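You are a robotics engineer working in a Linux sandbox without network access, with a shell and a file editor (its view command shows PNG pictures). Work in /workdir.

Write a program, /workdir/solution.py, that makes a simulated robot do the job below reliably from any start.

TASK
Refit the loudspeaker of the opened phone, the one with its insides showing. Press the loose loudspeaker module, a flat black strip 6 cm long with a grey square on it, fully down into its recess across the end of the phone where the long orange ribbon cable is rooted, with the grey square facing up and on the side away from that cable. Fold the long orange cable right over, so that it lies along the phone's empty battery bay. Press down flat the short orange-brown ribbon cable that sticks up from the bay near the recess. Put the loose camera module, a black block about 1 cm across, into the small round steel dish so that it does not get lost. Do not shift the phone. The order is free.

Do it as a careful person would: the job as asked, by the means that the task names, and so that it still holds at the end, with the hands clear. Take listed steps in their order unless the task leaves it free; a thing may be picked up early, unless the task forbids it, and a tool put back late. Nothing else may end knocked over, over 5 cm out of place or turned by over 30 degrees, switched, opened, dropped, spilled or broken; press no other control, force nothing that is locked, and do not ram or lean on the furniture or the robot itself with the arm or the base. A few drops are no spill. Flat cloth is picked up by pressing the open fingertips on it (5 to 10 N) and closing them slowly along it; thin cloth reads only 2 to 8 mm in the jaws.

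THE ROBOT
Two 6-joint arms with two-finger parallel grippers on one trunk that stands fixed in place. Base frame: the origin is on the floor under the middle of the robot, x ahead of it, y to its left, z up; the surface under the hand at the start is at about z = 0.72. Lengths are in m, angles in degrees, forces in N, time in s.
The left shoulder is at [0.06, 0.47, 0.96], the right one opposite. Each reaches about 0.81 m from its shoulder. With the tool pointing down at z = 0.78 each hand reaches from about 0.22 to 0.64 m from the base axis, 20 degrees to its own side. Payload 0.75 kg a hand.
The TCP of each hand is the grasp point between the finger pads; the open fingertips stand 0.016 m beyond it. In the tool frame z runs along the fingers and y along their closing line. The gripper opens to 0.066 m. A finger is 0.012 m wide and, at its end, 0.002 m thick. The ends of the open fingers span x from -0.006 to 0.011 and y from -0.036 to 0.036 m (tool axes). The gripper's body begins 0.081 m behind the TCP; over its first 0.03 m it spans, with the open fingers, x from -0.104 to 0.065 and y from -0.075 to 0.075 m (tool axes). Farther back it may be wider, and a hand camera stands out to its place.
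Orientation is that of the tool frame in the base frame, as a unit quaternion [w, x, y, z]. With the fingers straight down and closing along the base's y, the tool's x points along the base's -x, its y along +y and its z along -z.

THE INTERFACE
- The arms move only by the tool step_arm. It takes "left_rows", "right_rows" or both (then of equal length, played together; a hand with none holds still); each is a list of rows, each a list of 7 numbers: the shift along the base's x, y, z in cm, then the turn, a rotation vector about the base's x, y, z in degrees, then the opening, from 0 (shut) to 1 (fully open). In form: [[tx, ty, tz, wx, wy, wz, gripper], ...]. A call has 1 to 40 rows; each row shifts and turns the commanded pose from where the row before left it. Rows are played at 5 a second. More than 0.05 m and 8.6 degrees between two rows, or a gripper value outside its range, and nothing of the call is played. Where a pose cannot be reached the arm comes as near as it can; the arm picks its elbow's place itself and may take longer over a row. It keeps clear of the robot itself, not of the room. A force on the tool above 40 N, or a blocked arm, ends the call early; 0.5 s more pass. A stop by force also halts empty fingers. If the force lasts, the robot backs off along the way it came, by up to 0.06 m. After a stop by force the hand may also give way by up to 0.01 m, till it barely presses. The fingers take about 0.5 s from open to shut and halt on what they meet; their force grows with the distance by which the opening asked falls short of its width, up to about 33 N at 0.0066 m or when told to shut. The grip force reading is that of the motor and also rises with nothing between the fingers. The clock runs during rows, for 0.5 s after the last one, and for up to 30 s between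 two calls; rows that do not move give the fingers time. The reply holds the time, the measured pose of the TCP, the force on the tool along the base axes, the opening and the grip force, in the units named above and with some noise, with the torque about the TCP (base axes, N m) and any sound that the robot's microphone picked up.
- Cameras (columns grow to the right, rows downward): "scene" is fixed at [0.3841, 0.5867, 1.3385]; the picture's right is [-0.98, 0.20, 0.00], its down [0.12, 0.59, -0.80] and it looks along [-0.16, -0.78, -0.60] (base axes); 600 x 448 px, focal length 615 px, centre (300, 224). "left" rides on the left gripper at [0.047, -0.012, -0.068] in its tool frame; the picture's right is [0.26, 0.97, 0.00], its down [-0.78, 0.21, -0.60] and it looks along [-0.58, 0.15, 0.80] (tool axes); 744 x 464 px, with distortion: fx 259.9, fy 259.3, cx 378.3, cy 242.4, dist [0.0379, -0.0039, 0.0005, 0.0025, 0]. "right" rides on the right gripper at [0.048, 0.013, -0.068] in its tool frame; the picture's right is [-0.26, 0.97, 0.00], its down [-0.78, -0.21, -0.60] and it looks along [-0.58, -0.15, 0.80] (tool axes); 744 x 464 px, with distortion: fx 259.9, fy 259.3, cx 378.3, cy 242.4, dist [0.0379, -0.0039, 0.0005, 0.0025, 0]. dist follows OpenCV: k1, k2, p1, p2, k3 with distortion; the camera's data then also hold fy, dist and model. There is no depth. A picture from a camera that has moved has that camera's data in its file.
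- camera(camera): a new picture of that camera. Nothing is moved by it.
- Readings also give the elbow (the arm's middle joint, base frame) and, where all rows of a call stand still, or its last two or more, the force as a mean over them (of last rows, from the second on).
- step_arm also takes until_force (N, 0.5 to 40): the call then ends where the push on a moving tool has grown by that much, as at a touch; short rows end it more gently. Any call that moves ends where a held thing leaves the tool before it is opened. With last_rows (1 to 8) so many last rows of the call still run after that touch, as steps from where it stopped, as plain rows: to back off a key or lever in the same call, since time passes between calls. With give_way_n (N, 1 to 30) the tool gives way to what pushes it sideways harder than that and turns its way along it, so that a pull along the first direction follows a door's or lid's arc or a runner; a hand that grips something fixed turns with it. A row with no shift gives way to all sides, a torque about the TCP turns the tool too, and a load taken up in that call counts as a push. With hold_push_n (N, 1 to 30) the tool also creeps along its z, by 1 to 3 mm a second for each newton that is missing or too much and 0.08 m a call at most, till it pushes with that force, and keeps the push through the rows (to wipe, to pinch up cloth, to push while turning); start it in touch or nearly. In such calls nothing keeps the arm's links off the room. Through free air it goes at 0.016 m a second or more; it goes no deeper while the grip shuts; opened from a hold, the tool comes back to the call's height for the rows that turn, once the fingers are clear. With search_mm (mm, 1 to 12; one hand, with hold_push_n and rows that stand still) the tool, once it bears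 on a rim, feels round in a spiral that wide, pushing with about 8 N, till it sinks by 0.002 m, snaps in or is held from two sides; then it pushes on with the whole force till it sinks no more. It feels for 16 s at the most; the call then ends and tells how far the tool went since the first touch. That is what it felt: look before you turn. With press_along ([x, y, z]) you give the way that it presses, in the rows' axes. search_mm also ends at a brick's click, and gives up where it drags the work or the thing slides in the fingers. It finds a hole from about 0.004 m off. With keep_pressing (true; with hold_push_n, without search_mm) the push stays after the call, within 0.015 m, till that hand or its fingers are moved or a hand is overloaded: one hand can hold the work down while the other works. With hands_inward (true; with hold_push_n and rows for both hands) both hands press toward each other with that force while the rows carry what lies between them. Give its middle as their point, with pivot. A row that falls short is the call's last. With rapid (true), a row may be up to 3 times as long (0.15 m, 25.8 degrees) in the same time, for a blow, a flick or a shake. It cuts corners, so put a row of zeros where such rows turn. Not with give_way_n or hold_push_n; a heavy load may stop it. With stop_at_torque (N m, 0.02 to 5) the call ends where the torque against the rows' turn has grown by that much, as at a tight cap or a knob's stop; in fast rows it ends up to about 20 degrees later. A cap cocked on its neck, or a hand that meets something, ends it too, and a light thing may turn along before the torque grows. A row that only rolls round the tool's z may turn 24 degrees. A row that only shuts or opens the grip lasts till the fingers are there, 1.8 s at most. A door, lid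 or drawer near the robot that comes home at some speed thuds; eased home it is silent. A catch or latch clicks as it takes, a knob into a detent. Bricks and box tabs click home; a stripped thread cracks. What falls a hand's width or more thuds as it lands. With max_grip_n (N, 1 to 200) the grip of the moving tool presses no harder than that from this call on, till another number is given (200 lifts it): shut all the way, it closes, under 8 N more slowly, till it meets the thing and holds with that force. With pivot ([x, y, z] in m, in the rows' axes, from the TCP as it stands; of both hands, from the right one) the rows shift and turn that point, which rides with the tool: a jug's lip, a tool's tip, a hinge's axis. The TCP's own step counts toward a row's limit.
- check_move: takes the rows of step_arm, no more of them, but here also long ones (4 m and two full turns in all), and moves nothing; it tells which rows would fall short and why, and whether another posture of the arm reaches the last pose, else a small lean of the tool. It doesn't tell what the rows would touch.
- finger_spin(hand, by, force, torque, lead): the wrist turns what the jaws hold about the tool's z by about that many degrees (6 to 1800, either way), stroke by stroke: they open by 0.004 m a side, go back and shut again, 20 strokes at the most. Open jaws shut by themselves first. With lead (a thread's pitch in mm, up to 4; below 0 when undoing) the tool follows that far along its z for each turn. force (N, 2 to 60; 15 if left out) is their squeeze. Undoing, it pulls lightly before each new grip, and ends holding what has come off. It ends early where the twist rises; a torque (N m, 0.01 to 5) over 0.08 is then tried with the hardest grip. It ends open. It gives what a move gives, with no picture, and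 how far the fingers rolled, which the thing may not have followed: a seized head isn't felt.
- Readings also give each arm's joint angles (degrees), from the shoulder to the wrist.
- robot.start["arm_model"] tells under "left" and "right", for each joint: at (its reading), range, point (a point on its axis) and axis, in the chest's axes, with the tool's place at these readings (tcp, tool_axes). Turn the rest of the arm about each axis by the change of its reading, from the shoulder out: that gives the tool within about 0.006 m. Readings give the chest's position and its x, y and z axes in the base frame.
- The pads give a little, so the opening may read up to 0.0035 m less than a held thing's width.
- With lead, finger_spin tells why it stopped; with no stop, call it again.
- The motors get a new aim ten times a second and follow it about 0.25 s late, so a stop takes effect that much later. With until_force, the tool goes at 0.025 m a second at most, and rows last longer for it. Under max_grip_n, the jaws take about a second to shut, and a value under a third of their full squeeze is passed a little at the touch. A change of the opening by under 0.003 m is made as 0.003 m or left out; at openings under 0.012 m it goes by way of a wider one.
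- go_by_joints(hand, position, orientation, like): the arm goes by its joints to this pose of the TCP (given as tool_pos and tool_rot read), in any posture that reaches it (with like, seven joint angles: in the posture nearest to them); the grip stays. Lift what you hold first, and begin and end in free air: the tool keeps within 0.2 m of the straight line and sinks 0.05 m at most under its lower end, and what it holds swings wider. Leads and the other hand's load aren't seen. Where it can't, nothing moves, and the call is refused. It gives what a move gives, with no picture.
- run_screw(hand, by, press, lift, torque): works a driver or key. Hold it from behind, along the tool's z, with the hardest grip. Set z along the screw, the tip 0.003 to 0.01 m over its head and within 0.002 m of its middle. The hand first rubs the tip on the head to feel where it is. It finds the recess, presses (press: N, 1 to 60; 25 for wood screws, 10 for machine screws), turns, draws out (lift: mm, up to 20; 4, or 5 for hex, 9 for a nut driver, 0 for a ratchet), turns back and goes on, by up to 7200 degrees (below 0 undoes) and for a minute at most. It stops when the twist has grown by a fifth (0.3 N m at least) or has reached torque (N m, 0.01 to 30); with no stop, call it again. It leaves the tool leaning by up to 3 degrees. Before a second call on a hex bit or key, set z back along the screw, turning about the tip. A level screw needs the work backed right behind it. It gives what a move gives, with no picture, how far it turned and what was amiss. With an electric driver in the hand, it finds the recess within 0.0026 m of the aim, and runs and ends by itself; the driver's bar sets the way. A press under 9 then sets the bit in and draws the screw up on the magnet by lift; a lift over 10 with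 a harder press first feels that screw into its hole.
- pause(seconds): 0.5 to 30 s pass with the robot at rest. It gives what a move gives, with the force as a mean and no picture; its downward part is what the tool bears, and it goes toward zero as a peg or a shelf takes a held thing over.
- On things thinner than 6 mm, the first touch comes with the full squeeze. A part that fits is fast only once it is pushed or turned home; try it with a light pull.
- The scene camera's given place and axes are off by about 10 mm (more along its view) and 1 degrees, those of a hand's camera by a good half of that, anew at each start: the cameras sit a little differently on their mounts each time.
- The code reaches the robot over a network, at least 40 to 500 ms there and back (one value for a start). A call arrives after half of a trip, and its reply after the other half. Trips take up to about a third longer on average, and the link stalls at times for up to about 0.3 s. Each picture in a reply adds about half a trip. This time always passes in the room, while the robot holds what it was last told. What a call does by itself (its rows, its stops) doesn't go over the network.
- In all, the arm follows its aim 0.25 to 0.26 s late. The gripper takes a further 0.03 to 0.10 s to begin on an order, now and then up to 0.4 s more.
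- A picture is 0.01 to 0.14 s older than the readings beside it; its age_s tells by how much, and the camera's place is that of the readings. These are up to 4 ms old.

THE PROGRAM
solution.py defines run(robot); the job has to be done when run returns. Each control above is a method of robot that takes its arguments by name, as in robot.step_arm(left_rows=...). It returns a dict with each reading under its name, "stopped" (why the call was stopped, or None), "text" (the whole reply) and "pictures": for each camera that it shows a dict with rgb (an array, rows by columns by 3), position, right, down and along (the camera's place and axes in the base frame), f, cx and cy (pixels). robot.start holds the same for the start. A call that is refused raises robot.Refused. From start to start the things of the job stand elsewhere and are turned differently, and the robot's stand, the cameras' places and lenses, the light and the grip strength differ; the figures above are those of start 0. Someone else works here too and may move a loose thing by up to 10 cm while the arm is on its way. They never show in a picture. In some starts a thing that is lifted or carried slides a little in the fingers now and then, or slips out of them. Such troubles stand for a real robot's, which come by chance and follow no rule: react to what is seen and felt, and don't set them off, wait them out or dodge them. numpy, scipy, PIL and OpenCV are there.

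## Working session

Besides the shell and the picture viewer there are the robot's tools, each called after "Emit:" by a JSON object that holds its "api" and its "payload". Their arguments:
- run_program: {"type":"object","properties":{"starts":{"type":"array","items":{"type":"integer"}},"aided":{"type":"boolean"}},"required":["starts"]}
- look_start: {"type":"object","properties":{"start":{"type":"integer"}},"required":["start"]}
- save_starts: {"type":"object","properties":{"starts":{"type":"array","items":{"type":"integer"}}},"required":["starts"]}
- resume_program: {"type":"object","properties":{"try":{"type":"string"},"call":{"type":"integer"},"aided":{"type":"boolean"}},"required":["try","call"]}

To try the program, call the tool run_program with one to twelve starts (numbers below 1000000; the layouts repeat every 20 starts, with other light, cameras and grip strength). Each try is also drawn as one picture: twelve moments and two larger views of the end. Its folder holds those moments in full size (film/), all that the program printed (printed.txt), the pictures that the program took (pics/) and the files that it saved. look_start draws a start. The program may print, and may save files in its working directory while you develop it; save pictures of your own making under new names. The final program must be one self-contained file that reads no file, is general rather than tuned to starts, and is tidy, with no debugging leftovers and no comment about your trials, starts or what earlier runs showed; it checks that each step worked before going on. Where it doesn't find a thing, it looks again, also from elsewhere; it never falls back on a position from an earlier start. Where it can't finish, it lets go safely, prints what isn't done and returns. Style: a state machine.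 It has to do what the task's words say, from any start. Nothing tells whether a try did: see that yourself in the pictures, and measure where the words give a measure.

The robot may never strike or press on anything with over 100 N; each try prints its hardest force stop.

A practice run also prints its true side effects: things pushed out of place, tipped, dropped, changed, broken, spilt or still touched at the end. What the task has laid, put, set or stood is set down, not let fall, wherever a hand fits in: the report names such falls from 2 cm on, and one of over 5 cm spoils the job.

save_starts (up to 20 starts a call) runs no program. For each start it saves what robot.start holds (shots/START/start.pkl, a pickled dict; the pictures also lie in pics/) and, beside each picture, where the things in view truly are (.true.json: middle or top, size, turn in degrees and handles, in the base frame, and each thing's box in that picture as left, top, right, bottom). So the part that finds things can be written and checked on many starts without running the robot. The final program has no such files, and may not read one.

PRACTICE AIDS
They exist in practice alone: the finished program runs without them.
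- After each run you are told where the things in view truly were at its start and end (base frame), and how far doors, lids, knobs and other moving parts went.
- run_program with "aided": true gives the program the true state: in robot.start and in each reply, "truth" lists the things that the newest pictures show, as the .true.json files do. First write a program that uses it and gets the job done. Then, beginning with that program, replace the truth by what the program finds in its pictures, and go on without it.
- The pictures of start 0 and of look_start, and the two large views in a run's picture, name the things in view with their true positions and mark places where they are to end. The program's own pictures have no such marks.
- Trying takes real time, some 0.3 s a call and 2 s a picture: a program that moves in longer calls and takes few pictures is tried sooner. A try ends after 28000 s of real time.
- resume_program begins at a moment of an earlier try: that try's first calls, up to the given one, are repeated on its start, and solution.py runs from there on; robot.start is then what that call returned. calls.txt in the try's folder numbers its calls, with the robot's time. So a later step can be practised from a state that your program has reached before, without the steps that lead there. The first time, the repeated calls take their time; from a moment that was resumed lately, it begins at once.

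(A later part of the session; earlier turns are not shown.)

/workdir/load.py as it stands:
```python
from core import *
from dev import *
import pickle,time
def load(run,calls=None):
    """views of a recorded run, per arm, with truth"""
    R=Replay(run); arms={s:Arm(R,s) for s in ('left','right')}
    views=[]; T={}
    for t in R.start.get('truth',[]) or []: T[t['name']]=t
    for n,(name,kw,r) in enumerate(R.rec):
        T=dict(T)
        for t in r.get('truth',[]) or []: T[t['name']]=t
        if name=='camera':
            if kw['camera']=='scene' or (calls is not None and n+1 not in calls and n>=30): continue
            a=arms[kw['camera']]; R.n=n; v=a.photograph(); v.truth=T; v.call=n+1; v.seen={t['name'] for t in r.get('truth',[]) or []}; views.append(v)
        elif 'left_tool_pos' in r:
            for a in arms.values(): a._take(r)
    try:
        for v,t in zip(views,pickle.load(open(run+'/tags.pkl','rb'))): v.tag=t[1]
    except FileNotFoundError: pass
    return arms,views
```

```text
truly, at the start (base frame, m): old loudspeaker module middle [0.437, -0.05, 0.722], turned -90.0 degrees; phone speaker seat top [0.292, -0.128, 0.722], turned -92.0 degrees; wide orange flat cable middle [0.325, -0.125, 0.742], turned to 60.0 degrees (shut 0.0, open 180.0); short brown flat cable middle [0.271, -0.102, 0.738], turned to 52.0 degrees (shut 0.0, open 100.0); front camera module middle [0.47, 0.001, 0.722], turned 80.0 degrees; steel screw dish middle [0.54, -0.061, 0.728], turned 108.0 degrees; wide cable plug middle [0.339, -0.161, 0.791], turned to -11.0 degrees (shut -25.0, open 1.0); ports drawer middle [0.499, -0.433, 0.839], slid to 0.0 (shut 0.0, open 0.105); wide cable middle middle [0.332, -0.142, 0.768], turned to -7.1 degrees (shut -25.0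, open 1.0); old phone battery pull tab middle [0.386, -0.244, 0.722], turned to -9.0 degrees (shut -9.0, open 180.0); swivel cap middle [0.385, 0.058, 0.728], turned to 0.0 degrees (shut 0.0, open 360.0); precision screwdriver middle [0.339, 0.094, 0.726], turned -37.0 degrees; old phone battery middle [0.358, -0.216, 0.722], turned -136.0 degrees; brackets drawer middle [0.499, -0.433, 0.788], slid to 0.0 (shut 0.0, open 0.105); fine tweezer leaf middle [0.285, 0.068, 0.724], turned to 8.2 degrees (shut 0.0, open 8.0); fine tweezers middle [0.293, 0.075, 0.724], turned 1.0 degrees
truly, at the end (base frame, m): old loudspeaker module middle [0.292, -0.129, 0.724], turned -92.0 degrees; phone speaker seat top [0.291, -0.128, 0.722], turned -92.0 degrees; wide orange flat cable middle [0.321, -0.099, 0.727], turned to 180.0 degrees (shut 0.0, open 180.0); short brown flat cable middle [0.271, -0.094, 0.723], turned to -0.0 degrees (shut 0.0, open 100.0); front camera module middle [0.539, -0.062, 0.726], turned 60.0 degrees; steel screw dish middle [0.54, -0.061, 0.728], turned 108.0 degrees; screen cleaner spray trigger middle [0.409, 0.375, 0.9], turned to -0.0 degrees (shut 0.0, open 20.0); screen cleaner spray middle [0.44, 0.375, 0.832], turned 0.0 degrees; ports drawer middle [0.499, -0.433, 0.839], slid to 0.0 (shut 0.0, open 0.105); brackets drawer middle [0.499, -0.433, 0.788], slid to 0.0 (shut 0.0, open 0.105); stickers box middle [0.473, 0.242, 0.754], turned -45.0 degrees; old phone battery pull tab middle [0.386, -0.244, 0.722], turned to -9.0 degrees (shut -9.0, open 180.0); old phone battery middle [0.358, -0.216, 0.722], turned -136.0 degrees; amber heat tape roll middle [0.433, 0.208, 0.74], turned -90.0 degrees; wipes box middle [0.502, 0.205, 0.761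], turned -47.0 degrees; small parts cabinet middle [0.495, -0.52, 0.798], turned 90.0 degrees
truly, parts that move: wide orange flat cable turns from 0 (shut) to 180 (open) degrees: 60 at the start, 60 to 180 on the way, 180 at the end; short brown flat cable turns from 0 (shut) to 100 (open) degrees: 52 at the start, -0 to 52 on the way, -0 at the end; wide cable plug turns from -25 (shut) to 1 (open) degrees: -11 at the start, -11 to -3.3 on the way, -3.3 at the end; ports drawer slides from 0 (shut) to 105 (open) mm: 0 at the start, 0 to 0 on the way, 0 at the end; wide cable middle turns from -25 (shut) to 1 (open) degrees: -7.1 at the start, -7.1 to 1 on the way, 1 at the end; old phone battery pull tab turns from -9 (shut) to 180 (open) degrees: -9 at the start, -9 to -9 on the way, -9 at the end; swivel cap turns from 0 (shut) to 360 (open) degrees: 0 at the start, 0 to 0 on the way, 0 at the end; brackets drawer slides from 0 (shut) to 105 (open) mm: 0 at the start, 0 to 0 on the way, 0 at the end
All done.

start 115: the program ran to its end; ended at 399 s after 196 calls; force stops 0; side effects: none; picture: runs/048_start115/film.png
truly, at the start (base frame, m): old loudspeaker module middle [0.487, 0.05, 0.722], turned -90.0 degrees; phone speaker seat top [0.342, -0.028, 0.722], turned -92.0 degrees; wide orange flat cable middle [0.375, -0.025, 0.742], turned to 60.0 degrees (shut 0.0, open 180.0); short brown flat cable middle [0.321, -0.002, 0.738], turned to 52.0 degrees (shut 0.0, open 100.0); front camera module middle [0.544, 0.063, 0.722], turned 142.0 degrees; steel screw dish middle [0.57, -0.016, 0.728], turned -16.0 degrees; wide cable plug middle [0.389, -0.061, 0.791], turned to -11.0 degrees (shut -25.0, open 1.0); wide cable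 middle middle [0.382, -0.042, 0.768], turned to -7.1 degrees (shut -25.0, open 1.0); old phone battery middle [0.408, -0.116, 0.722], turned -136.0 degrees; old phone battery pull tab middle [0.436, -0.144, 0.722], turned to -9.0 degrees (shut -9.0, open 180.0); old phone battery lead middle [0.43, -0.065, 0.723], turned to -0.1 degrees (shut -10.0, open 170.0); ports drawer middle [0.549, -0.333, 0.839], slid to 0.0 (shut 0.0, open 0.105); fine tweezer leaf middle [0.335, 0.168, 0.724], turned to 8.2 degrees (shut 0.0, open 8.0); fine tweezers middle [0.343, 0.175, 0.724], turned 1.0 degrees; perforated tweezer leaf middle [0.341, 0.207, 0.726], turned to 1.7 degrees (shut 0.0, open 2.0); opened phone middle [0.346, 0.033, 0.724], turned -92.0 degrees
truly, at the end (base frame, m): old loudspeaker module middle [0.343, -0.028, 0.724], turned -91.0 degrees; phone speaker seat top [0.342, -0.028, 0.722], turned -92.0 degrees; wide orange flat cable middle [0.371, 0.001, 0.727], turned to 180.0 degrees (shut 0.0, open 180.0); short brown flat cable middle [0.321, 0.006, 0.723], turned to -0.0 degrees (shut 0.0, open 100.0); front camera module middle [0.57, -0.018, 0.726], turned 149.0 degrees; steel screw dish middle [0.57, -0.017, 0.728], turned -15.0 degrees; ports drawer middle [0.549, -0.333, 0.839], slid to 0.0 (shut 0.0, open 0.105); brackets drawer middle [0.549, -0.333, 0.788], slid to 0.0 (shut 0.0, open 0.105); small parts cabinet middle [0.545, -0.42, 0.798], turned 90.0 degrees; ribbed pry tool middle [0.351, 0.235, 0.724], turned 171.0 degrees; clear parts tub middle [0.51, 0.298, 0.75], turned -46.0 degrees; blue flux box middle [0.511, 0.244, 0.75], turned -46.0 degrees; perforated tweezer leaf middle [0.341, 0.207, 0.726], turned to 1.7 degrees (shut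 0.0, open 2.0); perforated tweezers middle [0.333, 0.212, 0.723], turned 147.0 degrees; precision screwdriver middle [0.388, 0.194, 0.726], turned -37.0 degrees; sim eject pin middle [0.417, 0.206, 0.72], turned -90.0 degrees
truly, parts that move: wide orange flat cable turns from 0 (shut) to 180 (open) degrees: 60 at the start, 60 to 180 on the way, 180 at the end; short brown flat cable turns from 0 (shut) to 100 (open) degrees: 52 at the start, -0 to 52 on the way, -0 at the end; wide cable plug turns from -25 (shut) to 1 (open) degrees: -11 at the start, -11 to -3.3 on the way, -3.3 at the end; wide cable middle turns from -25 (shut) to 1 (open) degrees: -7.1 at the start, -7.1 to 1 on the way, 1 at the end; old phone battery pull tab turns from -9 (shut) to 180 (open) degrees: -9 at the start, -9 to -9 on the way, -9 at the end; old phone battery lead turns from -10 (shut) to 170 (open) degrees: -0.1 at the start, -0.1 to -0.1 on the way, -0.1 at the end; ports drawer slides from 0 (shut) to 105 (open) mm: 0 at the start, 0 to 0 on the way, 0 at the end; fine tweezer leaf turns from 0 (shut) to 8 (open) degrees: 8.2 at the start, 8.2 to 8.2 on the way, 8.2 at the end
All done.

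start 116: the program ran to its end; ended at 412 s after 176 calls; force stops 0; side effects: none; picture: runs/048_start116/film.png
truly, at the start (base frame, m): old loudspeaker module middle [0.437, 0.0, 0.722], turned -90.0 degrees; phone speaker seat top [0.292, -0.078, 0.722], turned -92.0 degrees; wide orange flat cable middle [0.325, -0.075, 0.742], turned to 60.0 degrees (shut 0.0, open 180.0); short brown flat cable middle [0.271, -0.052, 0.738], turned to 52.0 degrees (shut 0.0, open 100.0); front camera module middle [0.45, -0.117, 0.722], turned -178.0 degrees; steel screw dish middle [0.536, -0.136, 0.728], turned -135.0 degrees; ports drawer middle [0.499, -0.383, 0.839], slid to 0.0 (shut 0.0, open 0.105); brackets drawer middle [0.499, -0.383, 0.788], slid to 0.0 (shut 0.0, open 0.105); wide cable plug middle [0.339, -0.111, 0.791], turned to -11.0 degrees (shut -25.0, open 1.0); wide cable middle middle [0.332, -0.092, 0.768], turned to -7.1 degrees (shut -25.0, open 1.0); swivel cap middle [0.385, 0.109, 0.728], turned to 0.0 degrees (shut 0.0, open 360.0); small steel bracket middle [0.392, 0.02, 0.72], turned -90.0 degrees; precision screwdriver middle [0.338, 0.144, 0.726], turned -37.0 degrees; small parts cabinet middle [0.495, -0.47, 0.798], turned 90.0 degrees; fine tweezer leaf middle [0.285, 0.118, 0.724], turned to 8.2 degrees (shut 0.0, open 8.0); opened phone middle [0.296, -0.017, 0.724], turned -92.0 degrees
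truly, at the end (base frame, m): old loudspeaker module middle [0.293, -0.077, 0.724], turned -91.0 degrees; phone speaker seat top [0.293, -0.077, 0.722], turned -92.0 degrees; wide orange flat cable middle [0.322, -0.048, 0.727], turned to 180.0 degrees (shut 0.0, open 180.0); short brown flat cable middle [0.272, -0.043, 0.723], turned to -0.0 degrees (shut 0.0, open 100.0); front camera module middle [0.54, -0.136, 0.726], turned 180.0 degrees; steel screw dish middle [0.536, -0.136, 0.728], turned -135.0 degrees; ports drawer middle [0.499, -0.383, 0.839], slid to 0.0 (shut 0.0, open 0.105); brackets drawer middle [0.499, -0.383, 0.788], slid to 0.0 (shut 0.0, open 0.105); small parts cabinet middle [0.495, -0.47, 0.798], turned 90.0 degrees; clear parts tub middle [0.46, 0.248, 0.75], turned -46.0 degrees; scrap drawer middle [0.499, -0.383, 0.737], slid to 0.0 (shut 0.0, open 0.105); old blue toothbrush middle [0.297, 0.254, 0.727], turned -90.0 degrees; black pry card middle [0.389, 0.233, 0.72], turned -90.0 degrees; blue flux box middle [0.461, 0.194, 0.75], turned -46.0 degrees; old phone battery pull tab middle [0.386, -0.194, 0.722], turned to -9.0 degrees (shut -9.0, open 180.0); old phone battery middle [0.358, -0.166, 0.722], turned -136.0 degrees
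truly, parts that move: wide orange flat cable turns from 0 (shut) to 180 (open) degrees: 60 at the start, 60 to 180 on the way, 180 at the end; short brown flat cable turns from 0 (shut) to 100 (open) degrees: 52 at the start, -0 to 52 on the way, -0 at the end; ports drawer slides from 0 (shut) to 105 (open) mm: 0 at the start, 0 to 0 on the way, 0 at the end; brackets drawer slides from 0 (shut) to 105 (open) mm: 0 at the start, 0 to 0 on the way, 0 at the end; wide cable plug turns from -25 (shut) to 1 (open) degrees: -11 at the start, -11 to -3.3 on the way, -3.3 at the end; wide cable middle turns from -25 (shut) to 1 (open) degrees: -7.1 at the start, -7.1 to 1 on the way, 1 at the end; swivel cap turns from 0 (shut) to 360 (open) degrees: 0 at the start, 0 to 0 on the way, 0 at the end; fine tweezer leaf turns from 0 (shut) to 8 (open) degrees: 8.2 at the start, 8.2 to 8.2 on the way, 8.2 at the end
All done.

start 117: the program ran to its end; ended at 409 s after 179 calls; force stops 0; side effects: none; picture: runs/048_start117/film.png
truly, at the start (base frame, m): old loudspeaker module middle [0.437, 0.05, 0.722], turned -90.0 degrees; phone speaker seat top [0.292, -0.028, 0.722], turned -92.0 degrees; wide orange flat cable middle [0.325, -0.025, 0.742], turned to 60.0 degrees (shut 0.0, open 180.0); short brown flat cable middle [0.271, -0.002, 0.738], turned to 52.0 degrees (shut 0.0, open 100.0); front camera module middle [0.446, 0.028, 0.722], turned 100.0 degrees; steel screw dish middle [0.472, -0.133, 0.728], turned 5.0 degrees; wide cable plug middle [0.339, -0.061, 0.791], turned to -11.0 degrees (shut -25.0, open 1.0); swivel cap middle [0.385, 0.158, 0.728], turned to 0.0 degrees (shut 0.0, open 360.0); precision screwdriver middle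 [0.339, 0.194, 0.726], turned -37.0 degrees; blue flux box middle [0.461, 0.244, 0.75], turned -46.0 degrees; white pry card middle [0.419, 0.163, 0.72], turned -90.0 degrees; sim eject pin middle [0.367, 0.206, 0.72], turned -90.0 degrees; old phone battery pull tab middle [0.386, -0.144, 0.722], turned to -9.0 degrees (shut -9.0, open 180.0); solder paste box middle [0.428, 0.263, 0.738], turned -115.0 degrees; wide cable middle middle [0.332, -0.042, 0.768], turned to -7.1 degrees (shut -25.0, open 1.0); old phone battery middle [0.358, -0.116, 0.722], turned -136.0 degrees
truly, at the end (base frame, m): old loudspeaker module middle [0.292, -0.029, 0.724], turned -92.0 degrees; phone speaker seat top [0.292, -0.028, 0.722], turned -92.0 degrees; wide orange flat cable middle [0.321, 0.001, 0.727], turned to 180.0 degrees (shut 0.0, open 180.0); short brown flat cable middle [0.271, 0.006, 0.723], turned to -0.0 degrees (shut 0.0, open 100.0); front camera module middle [0.473, -0.133, 0.726], turned 150.0 degrees; steel screw dish middle [0.472, -0.133, 0.728], turned 5.0 degrees; brackets drawer middle [0.499, -0.333, 0.788], slid to 0.0 (shut 0.0, open 0.105); small parts cabinet middle [0.495, -0.42, 0.798], turned 90.0 degrees; navy tin lid middle [0.399, 0.283, 0.736], turned -90.0 degrees; amber heat tape roll middle [0.433, 0.308, 0.74], turned -90.0 degrees; wipes box middle [0.502, 0.305, 0.761], turned -47.0 degrees; solder paste box middle [0.428, 0.263, 0.738], turned -115.0 degrees; clear parts tub middle [0.46, 0.298, 0.75], turned -46.0 degrees; blue flux box middle [0.461, 0.244, 0.75], turned -46.0 degrees; old blue toothbrush middle [0.297, 0.304, 0.727], turned -90.0 degrees; black pry card middle [0.389, 0.283, 0.72], turned -90.0 degrees
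truly, parts that move: wide orange flat cable turns from 0 (shut) to 180 (open) degrees: 60 at the start, 60 to 180 on the way, 180 at the end; short brown flat cable turns from 0 (shut) to 100 (open) degrees: 52 at the start, -0 to 52 on the way, -0 at the end; wide cable plug turns from -25 (shut) to 1 (open) degrees: -11 at the start, -11 to -3.3 on the way, -3.3 at the end; swivel cap turns from 0 (shut) to 360 (open) degrees: 0 at the start, 0 to 0 on the way, 0 at the end; old phone battery pull tab turns from -9 (shut) to 180 (open) degrees: -9 at the start, -9 to -9 on the way, -9 at the end; wide cable middle turns from -25 (shut) to 1 (open) degrees: -7.1 at the start, -7.1 to 1 on the way, 1 at the end; screen cleaner spray trigger turns from 0 (shut) to 20 (open) degrees: -0 at the start, -0 to -0 on the way, -0 at the end; brackets drawer slides from 0 (shut) to 105 (open) mm: 0 at the start, 0 to 0 on the way, 0 at the end
All done.

start 118: the program ran to its end; ended at 408 s after 200 calls; force stops 0; side effects: none; picture: runs/048_start118/film.png
truly, at the start (base frame, m): old loudspeaker module middle [0.487, 0.1, 0.722], turned -90.0 degrees; phone speaker seat top [0.342, 0.022, 0.722], turned -92.0 degrees; wide orange flat cable middle [0.375, 0.025, 0.742], turned to 60.0 degrees (shut 0.0, open 180.0); short brown flat cable middle [0.321, 0.048, 0.738], turned to 52.0 degrees (shut 0.0, open 100.0); front camera module middle [0.472, -0.075, 0.722], turned 91.0 degrees; steel screw dish middle [0.568, -0.048, 0.728], turned 10.0 degrees; wide cable plug middle [0.389, -0.011, 0.791], turned to -11.0 degrees (shut -25.0, open 1.0); precision screwdriver middle [0.388, 0.244, 0.726], turned -37.0 degrees; fine tweezer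 leaf middle [0.335, 0.218, 0.724], turned to 8.2 degrees (shut 0.0, open 8.0); fine tweezers middle [0.343, 0.225, 0.724], turned 1.0 degrees; perforated tweezer leaf middle [0.341, 0.257, 0.726], turned to 1.7 degrees (shut 0.0, open 2.0); swivel cap middle [0.435, 0.209, 0.728], turned to 0.0 degrees (shut 0.0, open 360.0); perforated tweezers middle [0.333, 0.262, 0.723], turned 147.0 degrees; ribbed pry tool middle [0.351, 0.285, 0.724], turned 171.0 degrees; wide cable middle middle [0.382, 0.008, 0.768], turned to -7.1 degrees (shut -25.0, open 1.0); sim eject pin middle [0.417, 0.256, 0.72], turned -90.0 degrees
truly, at the end (base frame, m): old loudspeaker module middle [0.343, 0.021, 0.724], turned -92.0 degrees; phone speaker seat top [0.342, 0.022, 0.722], turned -92.0 degrees; wide orange flat cable middle [0.371, 0.051, 0.727], turned to 180.0 degrees (shut 0.0, open 180.0); short brown flat cable middle [0.321, 0.056, 0.723], turned to -0.0 degrees (shut 0.0, open 100.0); front camera module middle [0.576, -0.045, 0.726], turned -147.0 degrees; steel screw dish middle [0.568, -0.048, 0.728], turned 10.0 degrees; ports drawer middle [0.549, -0.283, 0.839], slid to 0.0 (shut 0.0, open 0.105); cameras drawer middle [0.549, -0.37, 0.839], slid to 0.0 (shut 0.0, open 0.105); small parts cabinet middle [0.545, -0.37, 0.798], turned 90.0 degrees; old blue toothbrush middle [0.347, 0.354, 0.727], turned -90.0 degrees; speakers drawer middle [0.549, -0.457, 0.839], slid to 0.0 (shut 0.0, open 0.105); navy tin lid middle [0.449, 0.333, 0.736], turned -90.0 degrees; ribbed pry tool middle [0.351, 0.285, 0.724], turned 171.0 degrees; perforated tweezer leaf middle [0.341, 0.257, 0.726], turned to 1.7 degrees (shut 0.0, open 2.0); brackets drawer middle [0.549, -0.283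, 0.788], slid to 0.0 (shut 0.0, open 0.105); perforated tweezers middle [0.333, 0.262, 0.723], turned 147.0 degrees
truly, parts that move: wide orange flat cable turns from 0 (shut) to 180 (open) degrees: 60 at the start, 60 to 180 on the way, 180 at the end; short brown flat cable turns from 0 (shut) to 100 (open) degrees: 52 at the start, -0 to 52 on the way, -0 at the end; wide cable plug turns from -25 (shut) to 1 (open) degrees: -11 at the start, -11 to -3.3 on the way, -3.3 at the end; fine tweezer leaf turns from 0 (shut) to 8 (open) degrees: 8.2 at the start, 8.2 to 8.2 on the way, 8.2 at the end; perforated tweezer leaf turns from 0 (shut) to 2 (open) degrees: 1.7 at the start, 1.7 to 1.7 on the way, 1.7 at the end; swivel cap turns from 0 (shut) to 360 (open) degrees: 0 at the start, 0 to 0 on the way, 0 at the end; wide cable middle turns from -25 (shut) to 1 (open) degrees: -7.1 at the start, -7.1 to 1 on the way, 1 at the end; screen cleaner spray trigger turns from 0 (shut) to 20 (open) degrees: -0 at the start, -0 to -0 on the way, -0 at the end
All done.

start 119: the program ran to its end; ended at 562 s after 248 calls; force stops 0; side effects: none; picture: runs/048_start119/film.png
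truly, at the start (base frame, m): old loudspeaker module middle [0.537, -0.05, 0.722], turned -90.0 degrees; phone speaker seat top [0.392, -0.128, 0.722], turned -92.0 degrees; wide orange flat cable middle [0.425, -0.125, 0.742], turned to 60.0 degrees (shut 0.0, open 180.0); short brown flat cable middle [0.371, -0.102, 0.738], turned to 52.0 degrees (shut 0.0, open 100.0); front camera module middle [0.522, -0.015, 0.722], turned -98.0 degrees; steel screw dish middle [0.549, -0.111, 0.728], turned 103.0 degrees; perforated tweezer leaf middle [0.391, 0.107, 0.726], turned to 1.7 degrees (shut 0.0, open 2.0); precision screwdriver middle [0.438, 0.094, 0.726], turned -37.0 degrees; fine tweezers middle [0.393, 0.075, 0.724], turned 1.0 degrees; fine tweezer leaf middle [0.385, 0.068, 0.724], turned to 8.2 degrees (shut 0.0, open 8.0); perforated tweezers middle [0.383, 0.112, 0.723], turned 147.0 degrees; ribbed pry tool middle [0.401, 0.135, 0.724], turned 171.0 degrees; swivel cap middle [0.485, 0.059, 0.728], turned to 0.0 degrees (shut 0.0, open 360.0); sim eject pin middle [0.467, 0.106, 0.72], turned -90.0 degrees; navy tin lid middle [0.499, 0.183, 0.736], turned -90.0 degrees; old blue toothbrush middle [0.397, 0.204, 0.727], turned -90.0 degrees
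truly, at the end (base frame, m): old loudspeaker module middle [0.598, -0.038, 0.722], turned -88.0 degrees; phone speaker seat top [0.392, -0.128, 0.722], turned -92.0 degrees; wide orange flat cable middle [0.421, -0.099, 0.727], turned to 180.0 degrees (shut 0.0, open 180.0); short brown flat cable middle [0.371, -0.094, 0.723], turned to -0.0 degrees (shut 0.0, open 100.0); front camera module middle [0.551, -0.108, 0.726], turned -90.0 degrees; steel screw dish middle [0.549, -0.111, 0.728], turned 103.0 degrees; screen cleaner spray trigger middle [0.509, 0.375, 0.9], turned to -0.0 degrees (shut 0.0, open 20.0); screen cleaner spray middle [0.54, 0.375, 0.832], turned 0.0 degrees; ports drawer middle [0.599, -0.433, 0.839], slid to 0.0 (shut 0.0, open 0.105); old phone battery middle [0.458, -0.216, 0.722], turned -136.0 degrees; old phone battery pull tab middle [0.486, -0.244, 0.722], turned to -9.0 degrees (shut -9.0, open 180.0); navy tin lid middle [0.499, 0.183, 0.736], turned -90.0 degrees; amber heat tape roll middle [0.533, 0.208, 0.74], turned -90.0 degrees; stickers box middle [0.573, 0.243, 0.754], turned -45.0 degrees; black pry card middle [0.489, 0.183, 0.72], turned -90.0 degrees; ribbed pry tool middle [0.401, 0.135, 0.724], turned 171.0 degrees
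truly, parts that move: wide orange flat cable turns from 0 (shut) to 180 (open) degrees: 60 at the start, 60 to 180 on the way, 180 at the end; short brown flat cable turns from 0 (shut) to 100 (open) degrees: 52 at the start, -0 to 52 on the way, -0 at the end; perforated tweezer leaf turns from 0 (shut) to 2 (open) degrees: 1.7 at the start, 1.7 to 1.7 on the way, 1.7 at the end; fine tweezer leaf turns from 0 (shut) to 8 (open) degrees: 8.2 at the start, 8.2 to 8.2 on the way, 8.2 at the end; swivel cap turns from 0 (shut) to 360 (open) degrees: 0 at the start, 0 to 0 on the way, 0 at the end; screen cleaner spray trigger turns from 0 (shut) to 20 (open) degrees: -0 at the start, -0 to -0 on the way, -0 at the end; wide cable plug turns from -25 (shut) to 1 (open) degrees: -11 at the start, -15.5 to -3.3 on the way, -3.3 at the end; ports drawer slides from 0 (shut) to 105 (open) mm: 0 at the start, 0 to 0 on the way, 0 at the end
pick_speaker: the loudspeaker has been moved
pick_speaker: the place is out of reach
pick_speaker: the place is out of reach
pick_speaker: the place is out of reach
pick_speaker: the place is out of reach
pick_speaker: the place is out of reach
pick_speaker: the place is out of reach
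pick_speaker: the place is out of reach
pick_speaker: the place is out of reach
pick_speaker: the place is out of reach
pick_speaker: the place is out of reach
pick_speaker: the place is out of reach
Not done: pressing the loudspeaker into its recess
```

```bash
cd /workdir
cat devrun.py; cat sol_dev.py; cat cache.py | head -60; tail -70 runs/048_start119/calls.txt | awk '{printf "%s:%s:%s  ", $1,$2,$4} END {print ""}'
```

```text
"""dev only: runs core with logging; optional replay of a recorded prefix"""
import sys,time,pickle,traceback,functools
import numpy as np, core
from core import *
from dev import Rec
r1=lambda a:np.round(np.asarray(a)*1000,1)
def wrap(cls,name,after):
    f=getattr(cls,name)
    @functools.wraps(f)
    def g(s,*a,**k):
        r=f(s,*a,**k); after(s,r,*a,**k); return r
    setattr(cls,name,g)
def instrument(R):
    P=lambda *a: print(f'[{len(R.log)}]',*a)
    for n in [n for n,f in vars(Job).items() if callable(f) and n.startswith(('check_','pick_','lay_l','lay_s','raise_','drop_module','insert_','press_','recover','survey','finish','inspect_','push','regrip','search_'))]:
        def mk(n,f):
            @functools.wraps(f)
            def g(s,*a):
                P('==',n,'t=%.0f'%(s.arm or s.arms[0]).reply['time_s']); return f(s,*a)
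            return g
        setattr(Job,n,mk(n,getattr(Job,n)))
    wrap(Bench,'spot',lambda s,r,sh:P('  spot',sh.name,r1(s.places[sh].t),np.degrees(s.places[sh].yaw).round(1)))
    wrap(Bench,'track_phone',lambda s,r,v:P('  phone',r1(s.places[PHONE].t),np.degrees(s.places[PHONE].yaw).round(1)))
    wrap(Bench,'choose',lambda s,r,*a,**k:P('  plan',r and (r[0].side,[(round(np.degrees(p.yaw)),round(np.degrees(np.arcsin(p.R[2,0])))) for p in r[1][:2]])))
    wrap(Bench,'pick',lambda s,r,sh,arm,g:P('  picked',r1(arm.opening)))
    wrap(Arm,'touch_down',lambda s,r,t,*a:P('  touch',r1(s.tip.t-t.t),s.force))
    wrap(Arm,'press',lambda s,r,f:P('  press',r1(s.tip.t),s.force))
    f=core.dark_spot_in_dish
    def ds(v,d): r=f(v,d); P('  dark spot',round(r*1e6)); return r
    core.dark_spot_in_dish=ds
    wrap(Cable,'angle',lambda s,r,*a:P('  angle',s.name,np.degrees(r[0]).round(),round(r[1],2)))
    def fit(s,r,v,guess,spread,*a):
        if spread is HELD or spread is SLID or (s is SPEAKER and spread is TILTED and not a) or (s is SQUARE and (len(v)>1 or r[2]>0.85)):
            d=guess.inv()@r[0]; P('  fit',s.name,r1(d.t),np.degrees(turn_vector(d.R)).round(1),round(r[1],2),round(r[2],2))
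    wrap(Shape,'fit',fit)
    wrap(Shape,'locate',lambda s,r,v,*a:P('  locate',s.name,len(v),r and (r1(r.t),np.degrees(r.yaw).round())))
    wrap(Job,'recess_is_empty',lambda s,r:P('  empty',r))
    wrap(Job,'inspect_speaker',lambda s,r:P('  LIE',r1(s.lie.t),np.degrees(turn_vector(s.lie.R)).round(1)))
    wrap(Bench,'cluttered',lambda s,r,p:np.ndim(r) or P('  clutter',round(r,2)))
    wrap(Bench,'release',lambda s,r:P('  released'))
class Prefix:
    """replays the first n calls of a recorded run, then goes live"""
    def __init__(s,robot,run,n):
        d=pickle.load(open(f'/workdir/runs/{run}/rec.pkl','rb')); s._r=robot; s.start=d['start']; s.rec=d['log'][:n]; s.n=0; s.Refused=robot.Refused
    def __getattr__(s,name):
        def call(**kw):
            if s.n<len(s.rec):
                assert s.rec[s.n][0]==name,f'replay diverges at {s.n+1}'
                s.n+=1; return s.rec[s.n-1][2]
            return getattr(s._r,name)(**kw)
        return call
def main(robot,prefix=None,body=None):
    R=Rec(Prefix(robot,*prefix) if prefix else robot); instrument(R)
    out=sys.stdout; sys.stdout=open('log.txt','w',buffering=1)
    try: (body or core.run)(R)
    except BaseException: traceback.print_exc(file=sys.stdout); raise
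    finally:
        R.save(); sys.stdout.close(); sys.stdout=out
def resumed(R,run):
    """a Job at the moment of a resumed try, calibrated from the cache (call cache.ld(run) once before)"""
    now=R.start; R.start=pickle.load(open(f'/workdir/runs/{run}/rec.pkl','rb'))['start']
    J=Job(R); cal=pickle.load(open(f'/workdir/cache/{run}.pkl','rb'))
    for a in J.arms:
        Rm,t,o=cal[a.side]; a.mount=Pose(Rm,t); a.offsets=o; a._take(now); a.command=a.joints.copy(); a.grip=a.opening
    J.arm=min(J.arms,key=lambda a:abs(a.tip.t[1])); arm=J.arm
    J.use(None)
    for a in J.arms: a.park()
    J.done={J.survey}
    return J
import sys; sys.path.insert(0,'/workdir')
import devrun
def run(robot):
    devrun.main(robot)
from load import *
import os,glob,sys
def ld(run,calls=None):
    run=run.rstrip('/'); f='/workdir/cache/'+os.path.basename(run)+'.pkl'
    arms,views=load(run,calls)
    if not os.path.exists(f):
        out={}
        t=time.time(); r=calibrate(list(arms.values()),[v for a in arms.values() for v in [v for v in views if v.arm is a][:6]])
        for s,a in arms.items():
            out[s]=(a.mount.R,a.mount.t,a.offsets); print(run,s,np.degrees(a.offsets[:8]).round(2),(a.offsets[8:]*1000).round(1))
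        print(r,round(time.time()-t,1))
        pickle.dump(out,open(f,'wb'))
    for s,(R,t,o) in pickle.load(open(f,'rb')).items(): arms[s].mount=Pose(R,t); arms[s].offsets=o
    for v in views: v.pose=v.arm.modelled(v.joints)@v.arm.mount
    return arms,views
RUNS=['runs/007_start1']+sorted(glob.glob('runs/009_start*'))
if __name__=='__main__':
    os.makedirs('cache',exist_ok=True)
    for r in RUNS[int(sys.argv[1])::2]: ld(r)
179:387.9:step_arm  180:388.0:camera  181:391.0:step_arm  182:398.6:step_arm  183:399.4:go_by_joints  184:401.9:step_arm  185:408.9:step_arm  186:408.9:camera  187:411.2:step_arm  188:411.2:camera  189:414.5:step_arm  190:414.5:camera  191:417.5:step_arm  192:425.1:step_arm  193:425.9:go_by_joints  194:428.4:step_arm  195:435.6:step_arm  196:435.6:camera  197:437.9:step_arm  198:438.0:camera  199:441.2:step_arm  200:441.3:camera  201:444.4:step_arm  202:452.0:step_arm  203:452.8:go_by_joints  204:455.3:step_arm  205:462.5:step_arm  206:462.6:camera  207:464.8:step_arm  208:464.8:camera  209:468.1:step_arm  210:468.1:camera  211:471.2:step_arm  212:478.8:step_arm  213:479.6:go_by_joints  214:482.1:step_arm  215:489.3:step_arm  216:489.4:camera  217:491.6:step_arm  218:491.7:camera  219:494.9:step_arm  220:495.0:camera  221:498.1:step_arm  222:505.7:step_arm  223:506.5:go_by_joints  224:509.0:step_arm  225:516.0:step_arm  226:516.0:camera  227:518.3:step_arm  228:518.3:camera  229:521.6:step_arm  230:521.6:camera  231:524.8:step_arm  232:532.5:step_arm  233:533.3:go_by_joints  234:535.7:step_arm  235:541.7:step_arm  236:541.7:camera  237:543.6:step_arm  238:543.6:camera  239:545.5:step_arm  240:545.5:camera  241:547.4:step_arm  242:547.5:camera  243:549.4:step_arm  244:549.4:camera  245:551.9:step_arm  246:552.0:camera  247:554.8:step_arm  248:562.4:step_arm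  
```

View /workdir/runs/048_start119/film.png

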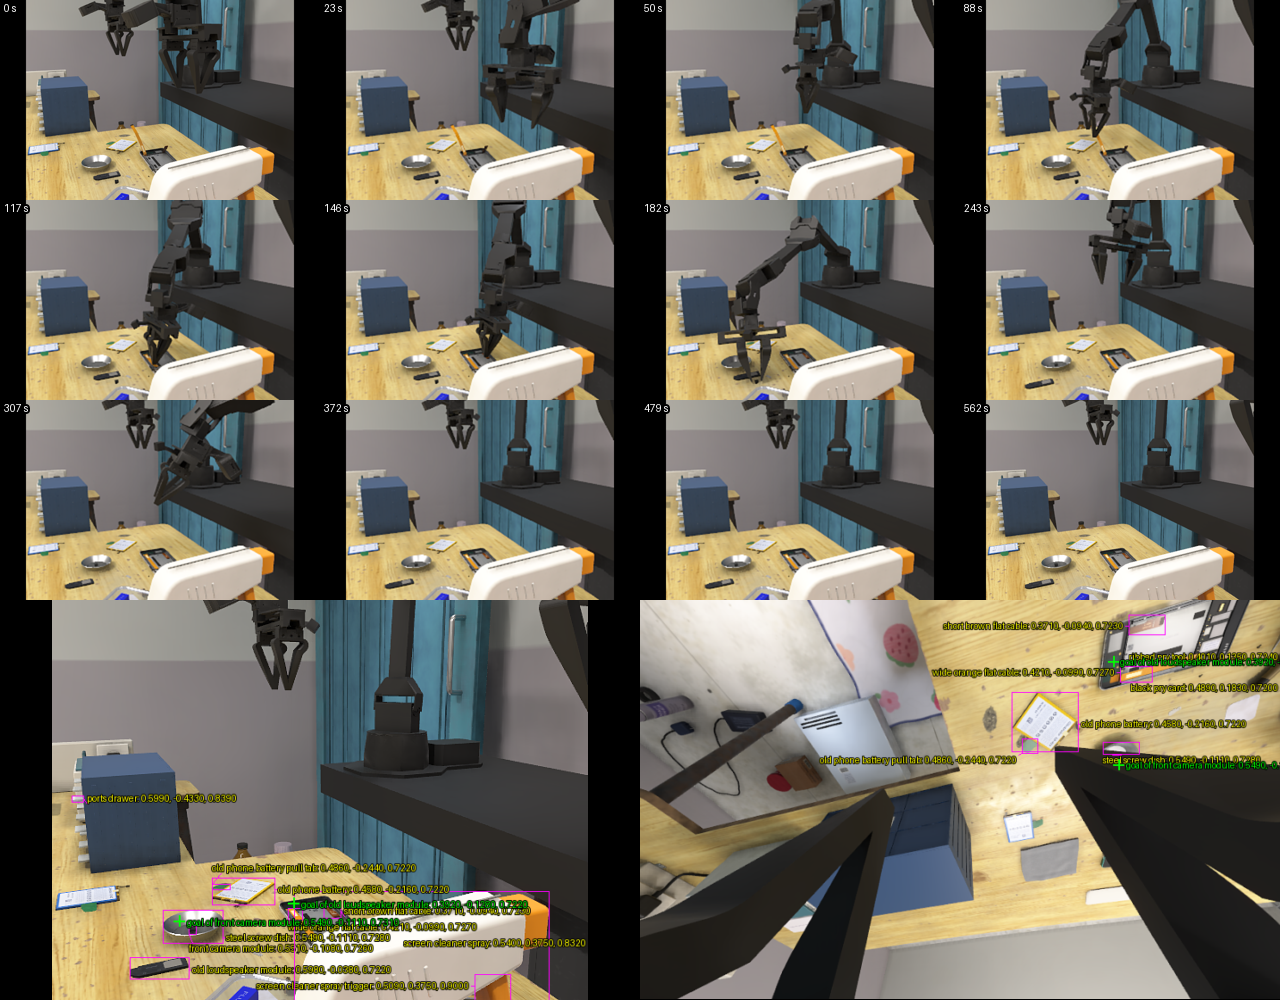

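```bash
cd /workdir && mkdir -p src_old_ctx7 && cp src/* src_old_ctx7/ && cp sol_dev.py solution.py && cat load.py | head -50; cat dev.py | head -40
```

```text
from core import *
from dev import *
import pickle,time
def load(run,calls=None):
    """views of a recorded run, per arm, with truth"""
    R=Replay(run); arms={s:Arm(R,s) for s in ('left','right')}
    views=[]; T={}
    for t in R.start.get('truth',[]) or []: T[t['name']]=t
    for n,(name,kw,r) in enumerate(R.rec):
        T=dict(T)
        for t in r.get('truth',[]) or []: T[t['name']]=t
        if name=='camera':
            if kw['camera']=='scene' or (calls is not None and n+1 not in calls and n>=30): continue
            a=arms[kw['camera']]; R.n=n; v=a.photograph(); v.truth=T; v.call=n+1; v.seen={t['name'] for t in r.get('truth',[]) or []}; views.append(v)
        elif 'left_tool_pos' in r:
            for a in arms.values(): a._take(r)
    try:
        for v,t in zip(views,pickle.load(open(run+'/tags.pkl','rb'))): v.tag=t[1]
    except FileNotFoundError: pass
    return arms,views
"""dev only: logging proxy"""
import pickle,sys,traceback,numpy as np
np.set_printoptions(suppress=True,linewidth=200)
SHORT={'old loudspeaker module':'spk','phone speaker seat':'seat','wide orange flat cable':'root','wide cable middle':'mid','wide cable plug':'plug','short brown flat cable':'short','front camera module':'mod','steel screw dish':'dish'}
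class Rec:
    def __init__(s,robot): s._r=robot; s.start=robot.start; s.Refused=robot.Refused; s.log=[]; s.seen={}
    def __getattr__(s,name):
        f=getattr(s._r,name)
        def call(**kw):
            r=f(**kw); s.log.append((name,kw,r))
            extra=[l for l in r['text'].split('\n') if not l.startswith(('time_s','left_','right_','chest','taken')) and 'joints allow' not in l]
            if extra or r.get('stopped'): print('   [call %d %s]'%(len(s.log),name),r.get('stopped'),extra)
            s.watch(r)
            return r
        return call
    def watch(s,r):
        out=[]
        for t in r.get('truth') or []:
            k=SHORT.get(t['name'])
            if not k: continue
            val=t['now'] if 'now' in t else (*(t.get('centre') or t['top']),t.get('yaw'),t.get('tilt'))
            if s.seen.get(k)!=val: out.append(f'{k}={val}'); s.seen[k]=val
        if out: print('   [call %d truth]'%len(s.log),' '.join(out))
    def save(s): pickle.dump(dict(start=s.start,log=s.log),open('rec.pkl','wb'))
class Refused(Exception): pass
class End(BaseException): pass
class Replay:
    """feeds a recorded run back to the program"""
    Refused=Refused
    def __init__(s,run): d=pickle.load(open(run+'/rec.pkl','rb')); s.start=d['start']; s.rec=d['log']; s.n=0
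    def __getattr__(s,name):
        if name.startswith('__'): raise AttributeError(name)
        def call(**kw):
            if s.n>=len(s.rec) or s.rec[s.n][0]!=name: raise End(f'replay ends at {s.n}')
            s.n+=1; return s.rec[s.n-1][2]
        return call
```

Emit:
{"api": "run_program", "payload": {"starts": [119]}}

```text
start 119: the program ran to its end; ended at 375 s after 199 calls; force stops 0; side effects: none; picture: runs/049_start119/film.png
truly, at the start (base frame, m): old loudspeaker module middle [0.537, -0.05, 0.722], turned -90.0 degrees; phone speaker seat top [0.392, -0.128, 0.722], turned -92.0 degrees; wide orange flat cable middle [0.425, -0.125, 0.742], turned to 60.0 degrees (shut 0.0, open 180.0); short brown flat cable middle [0.371, -0.102, 0.738], turned to 52.0 degrees (shut 0.0, open 100.0); front camera module middle [0.522, -0.015, 0.722], turned -98.0 degrees; steel screw dish middle [0.549, -0.111, 0.728], turned 103.0 degrees; perforated tweezer leaf middle [0.391, 0.107, 0.726], turned to 1.7 degrees (shut 0.0, open 2.0); precision screwdriver middle [0.438, 0.094, 0.726], turned -37.0 degrees; fine tweezers middle [0.393, 0.075, 0.724], turned 1.0 degrees; fine tweezer leaf middle [0.385, 0.068, 0.724], turned to 8.2 degrees (shut 0.0, open 8.0); perforated tweezers middle [0.383, 0.112, 0.723], turned 147.0 degrees; ribbed pry tool middle [0.401, 0.135, 0.724], turned 171.0 degrees; swivel cap middle [0.485, 0.059, 0.728], turned to 0.0 degrees (shut 0.0, open 360.0); sim eject pin middle [0.467, 0.106, 0.72], turned -90.0 degrees; navy tin lid middle [0.499, 0.183, 0.736], turned -90.0 degrees; old blue toothbrush middle [0.397, 0.204, 0.727], turned -90.0 degrees
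truly, at the end (base frame, m): old loudspeaker module middle [0.393, -0.128, 0.724], turned -92.0 degrees; phone speaker seat top [0.392, -0.128, 0.722], turned -92.0 degrees; wide orange flat cable middle [0.421, -0.099, 0.727], turned to 180.0 degrees (shut 0.0, open 180.0); short brown flat cable middle [0.371, -0.094, 0.723], turned to -0.0 degrees (shut 0.0, open 100.0); front camera module middle [0.549, -0.109, 0.726], turned -91.0 degrees; steel screw dish middle [0.548, -0.111, 0.728], turned 103.0 degrees; screen cleaner spray trigger middle [0.509, 0.375, 0.9], turned to -0.0 degrees (shut 0.0, open 20.0); screen cleaner spray middle [0.54, 0.375, 0.832], turned 0.0 degrees; ports drawer middle [0.599, -0.433, 0.839], slid to 0.0 (shut 0.0, open 0.105); old blue toothbrush middle [0.397, 0.204, 0.727], turned -90.0 degrees; old phone battery middle [0.458, -0.216, 0.722], turned -136.0 degrees; old phone battery pull tab middle [0.486, -0.244, 0.722], turned to -9.0 degrees (shut -9.0, open 180.0); brackets drawer middle [0.599, -0.433, 0.788], slid to 0.0 (shut 0.0, open 0.105); old phone battery lead middle [0.48, -0.165, 0.723], turned to -0.1 degrees (shut -10.0, open 170.0); ribbed pry tool middle [0.401, 0.135, 0.724], turned 171.0 degrees; cameras drawer middle [0.599, -0.52, 0.839], slid to 0.0 (shut 0.0, open 0.105)
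truly, parts that move: wide orange flat cable turns from 0 (shut) to 180 (open) degrees: 60 at the start, 60 to 180 on the way, 180 at the end; short brown flat cable turns from 0 (shut) to 100 (open) degrees: 52 at the start, -0 to 52 on the way, -0 at the end; perforated tweezer leaf turns from 0 (shut) to 2 (open) degrees: 1.7 at the start, 1.7 to 1.7 on the way, 1.7 at the end; fine tweezer leaf turns from 0 (shut) to 8 (open) degrees: 8.2 at the start, 8.2 to 8.2 on the way, 8.2 at the end; swivel cap turns from 0 (shut) to 360 (open) degrees: 0 at the start, 0 to 0 on the way, 0 at the end; screen cleaner spray trigger turns from 0 (shut) to 20 (open) degrees: -0 at the start, -0 to -0 on the way, -0 at the end; wide cable plug turns from -25 (shut) to 1 (open) degrees: -11 at the start, -11 to -3.3 on the way, -3.3 at the end; ports drawer slides from 0 (shut) to 105 (open) mm: 0 at the start, 0 to 0 on the way, 0 at the end
```

```bash
cd /workdir && cp sol_047.py solution.py && grep -n "pick_speaker" -A14 runs/049_start119/log.txt | head -60; ls runs/048_start119/pics | tail -30 | tr '\n' ' '
```

```text
63:[108] == pick_speaker t=203
64-[108]   clutter 0.0
65-[108]   clutter 0.0
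66-[108]   plan ('right', [(90, 30), (88, 30)])
67-[112]   spot loudspeaker [539.3 -47.8 719.9] 0.1
68-[114]   spot loudspeaker [539.7 -47.8 719.6] 0.0
69-[120]   touch [0.6 1.  0.2] [3.3 0.3 7.4]
70-[122]   picked 58.2
71-[122] == insert_speaker t=230
72-[123]   fit loudspeaker [-0.2 -0.8 -0.8] [-0.9  0.7  0. ] 0.88 0.84
73-[123]   fit grey square [0.  0.1 0.1] [0.8 0.  0. ] 1.0 1.0
74-[127]   phone [ 395.9 -124.7  719.5] -1.4
75-[127]   fit grey square [ 0. -0. -0.] [-0.9  0.  -0. ] 1.0 0.99
76-[147]   phone [ 395.9 -124.6  719.1] -1.6
77-[147]   fit grey square [ 0. -0. -0.] [-0.9  0.  -0. ] 1.0 1.0
243_left.json 243_left.png 245_left.json 245_left.png 247_left.json 247_left.png 254_left.json 254_left.png 256_left.json 256_left.png 258_left.json 258_left.png 265_left.json 265_left.png 267_left.json 267_left.png 269_left.json 269_left.png 276_right.json 276_right.png 278_right.json 278_right.png 280_right.json 280_right.png 282_right.json 282_right.png 284_right.json 284_right.png 286_right.json 286_right.png 
```

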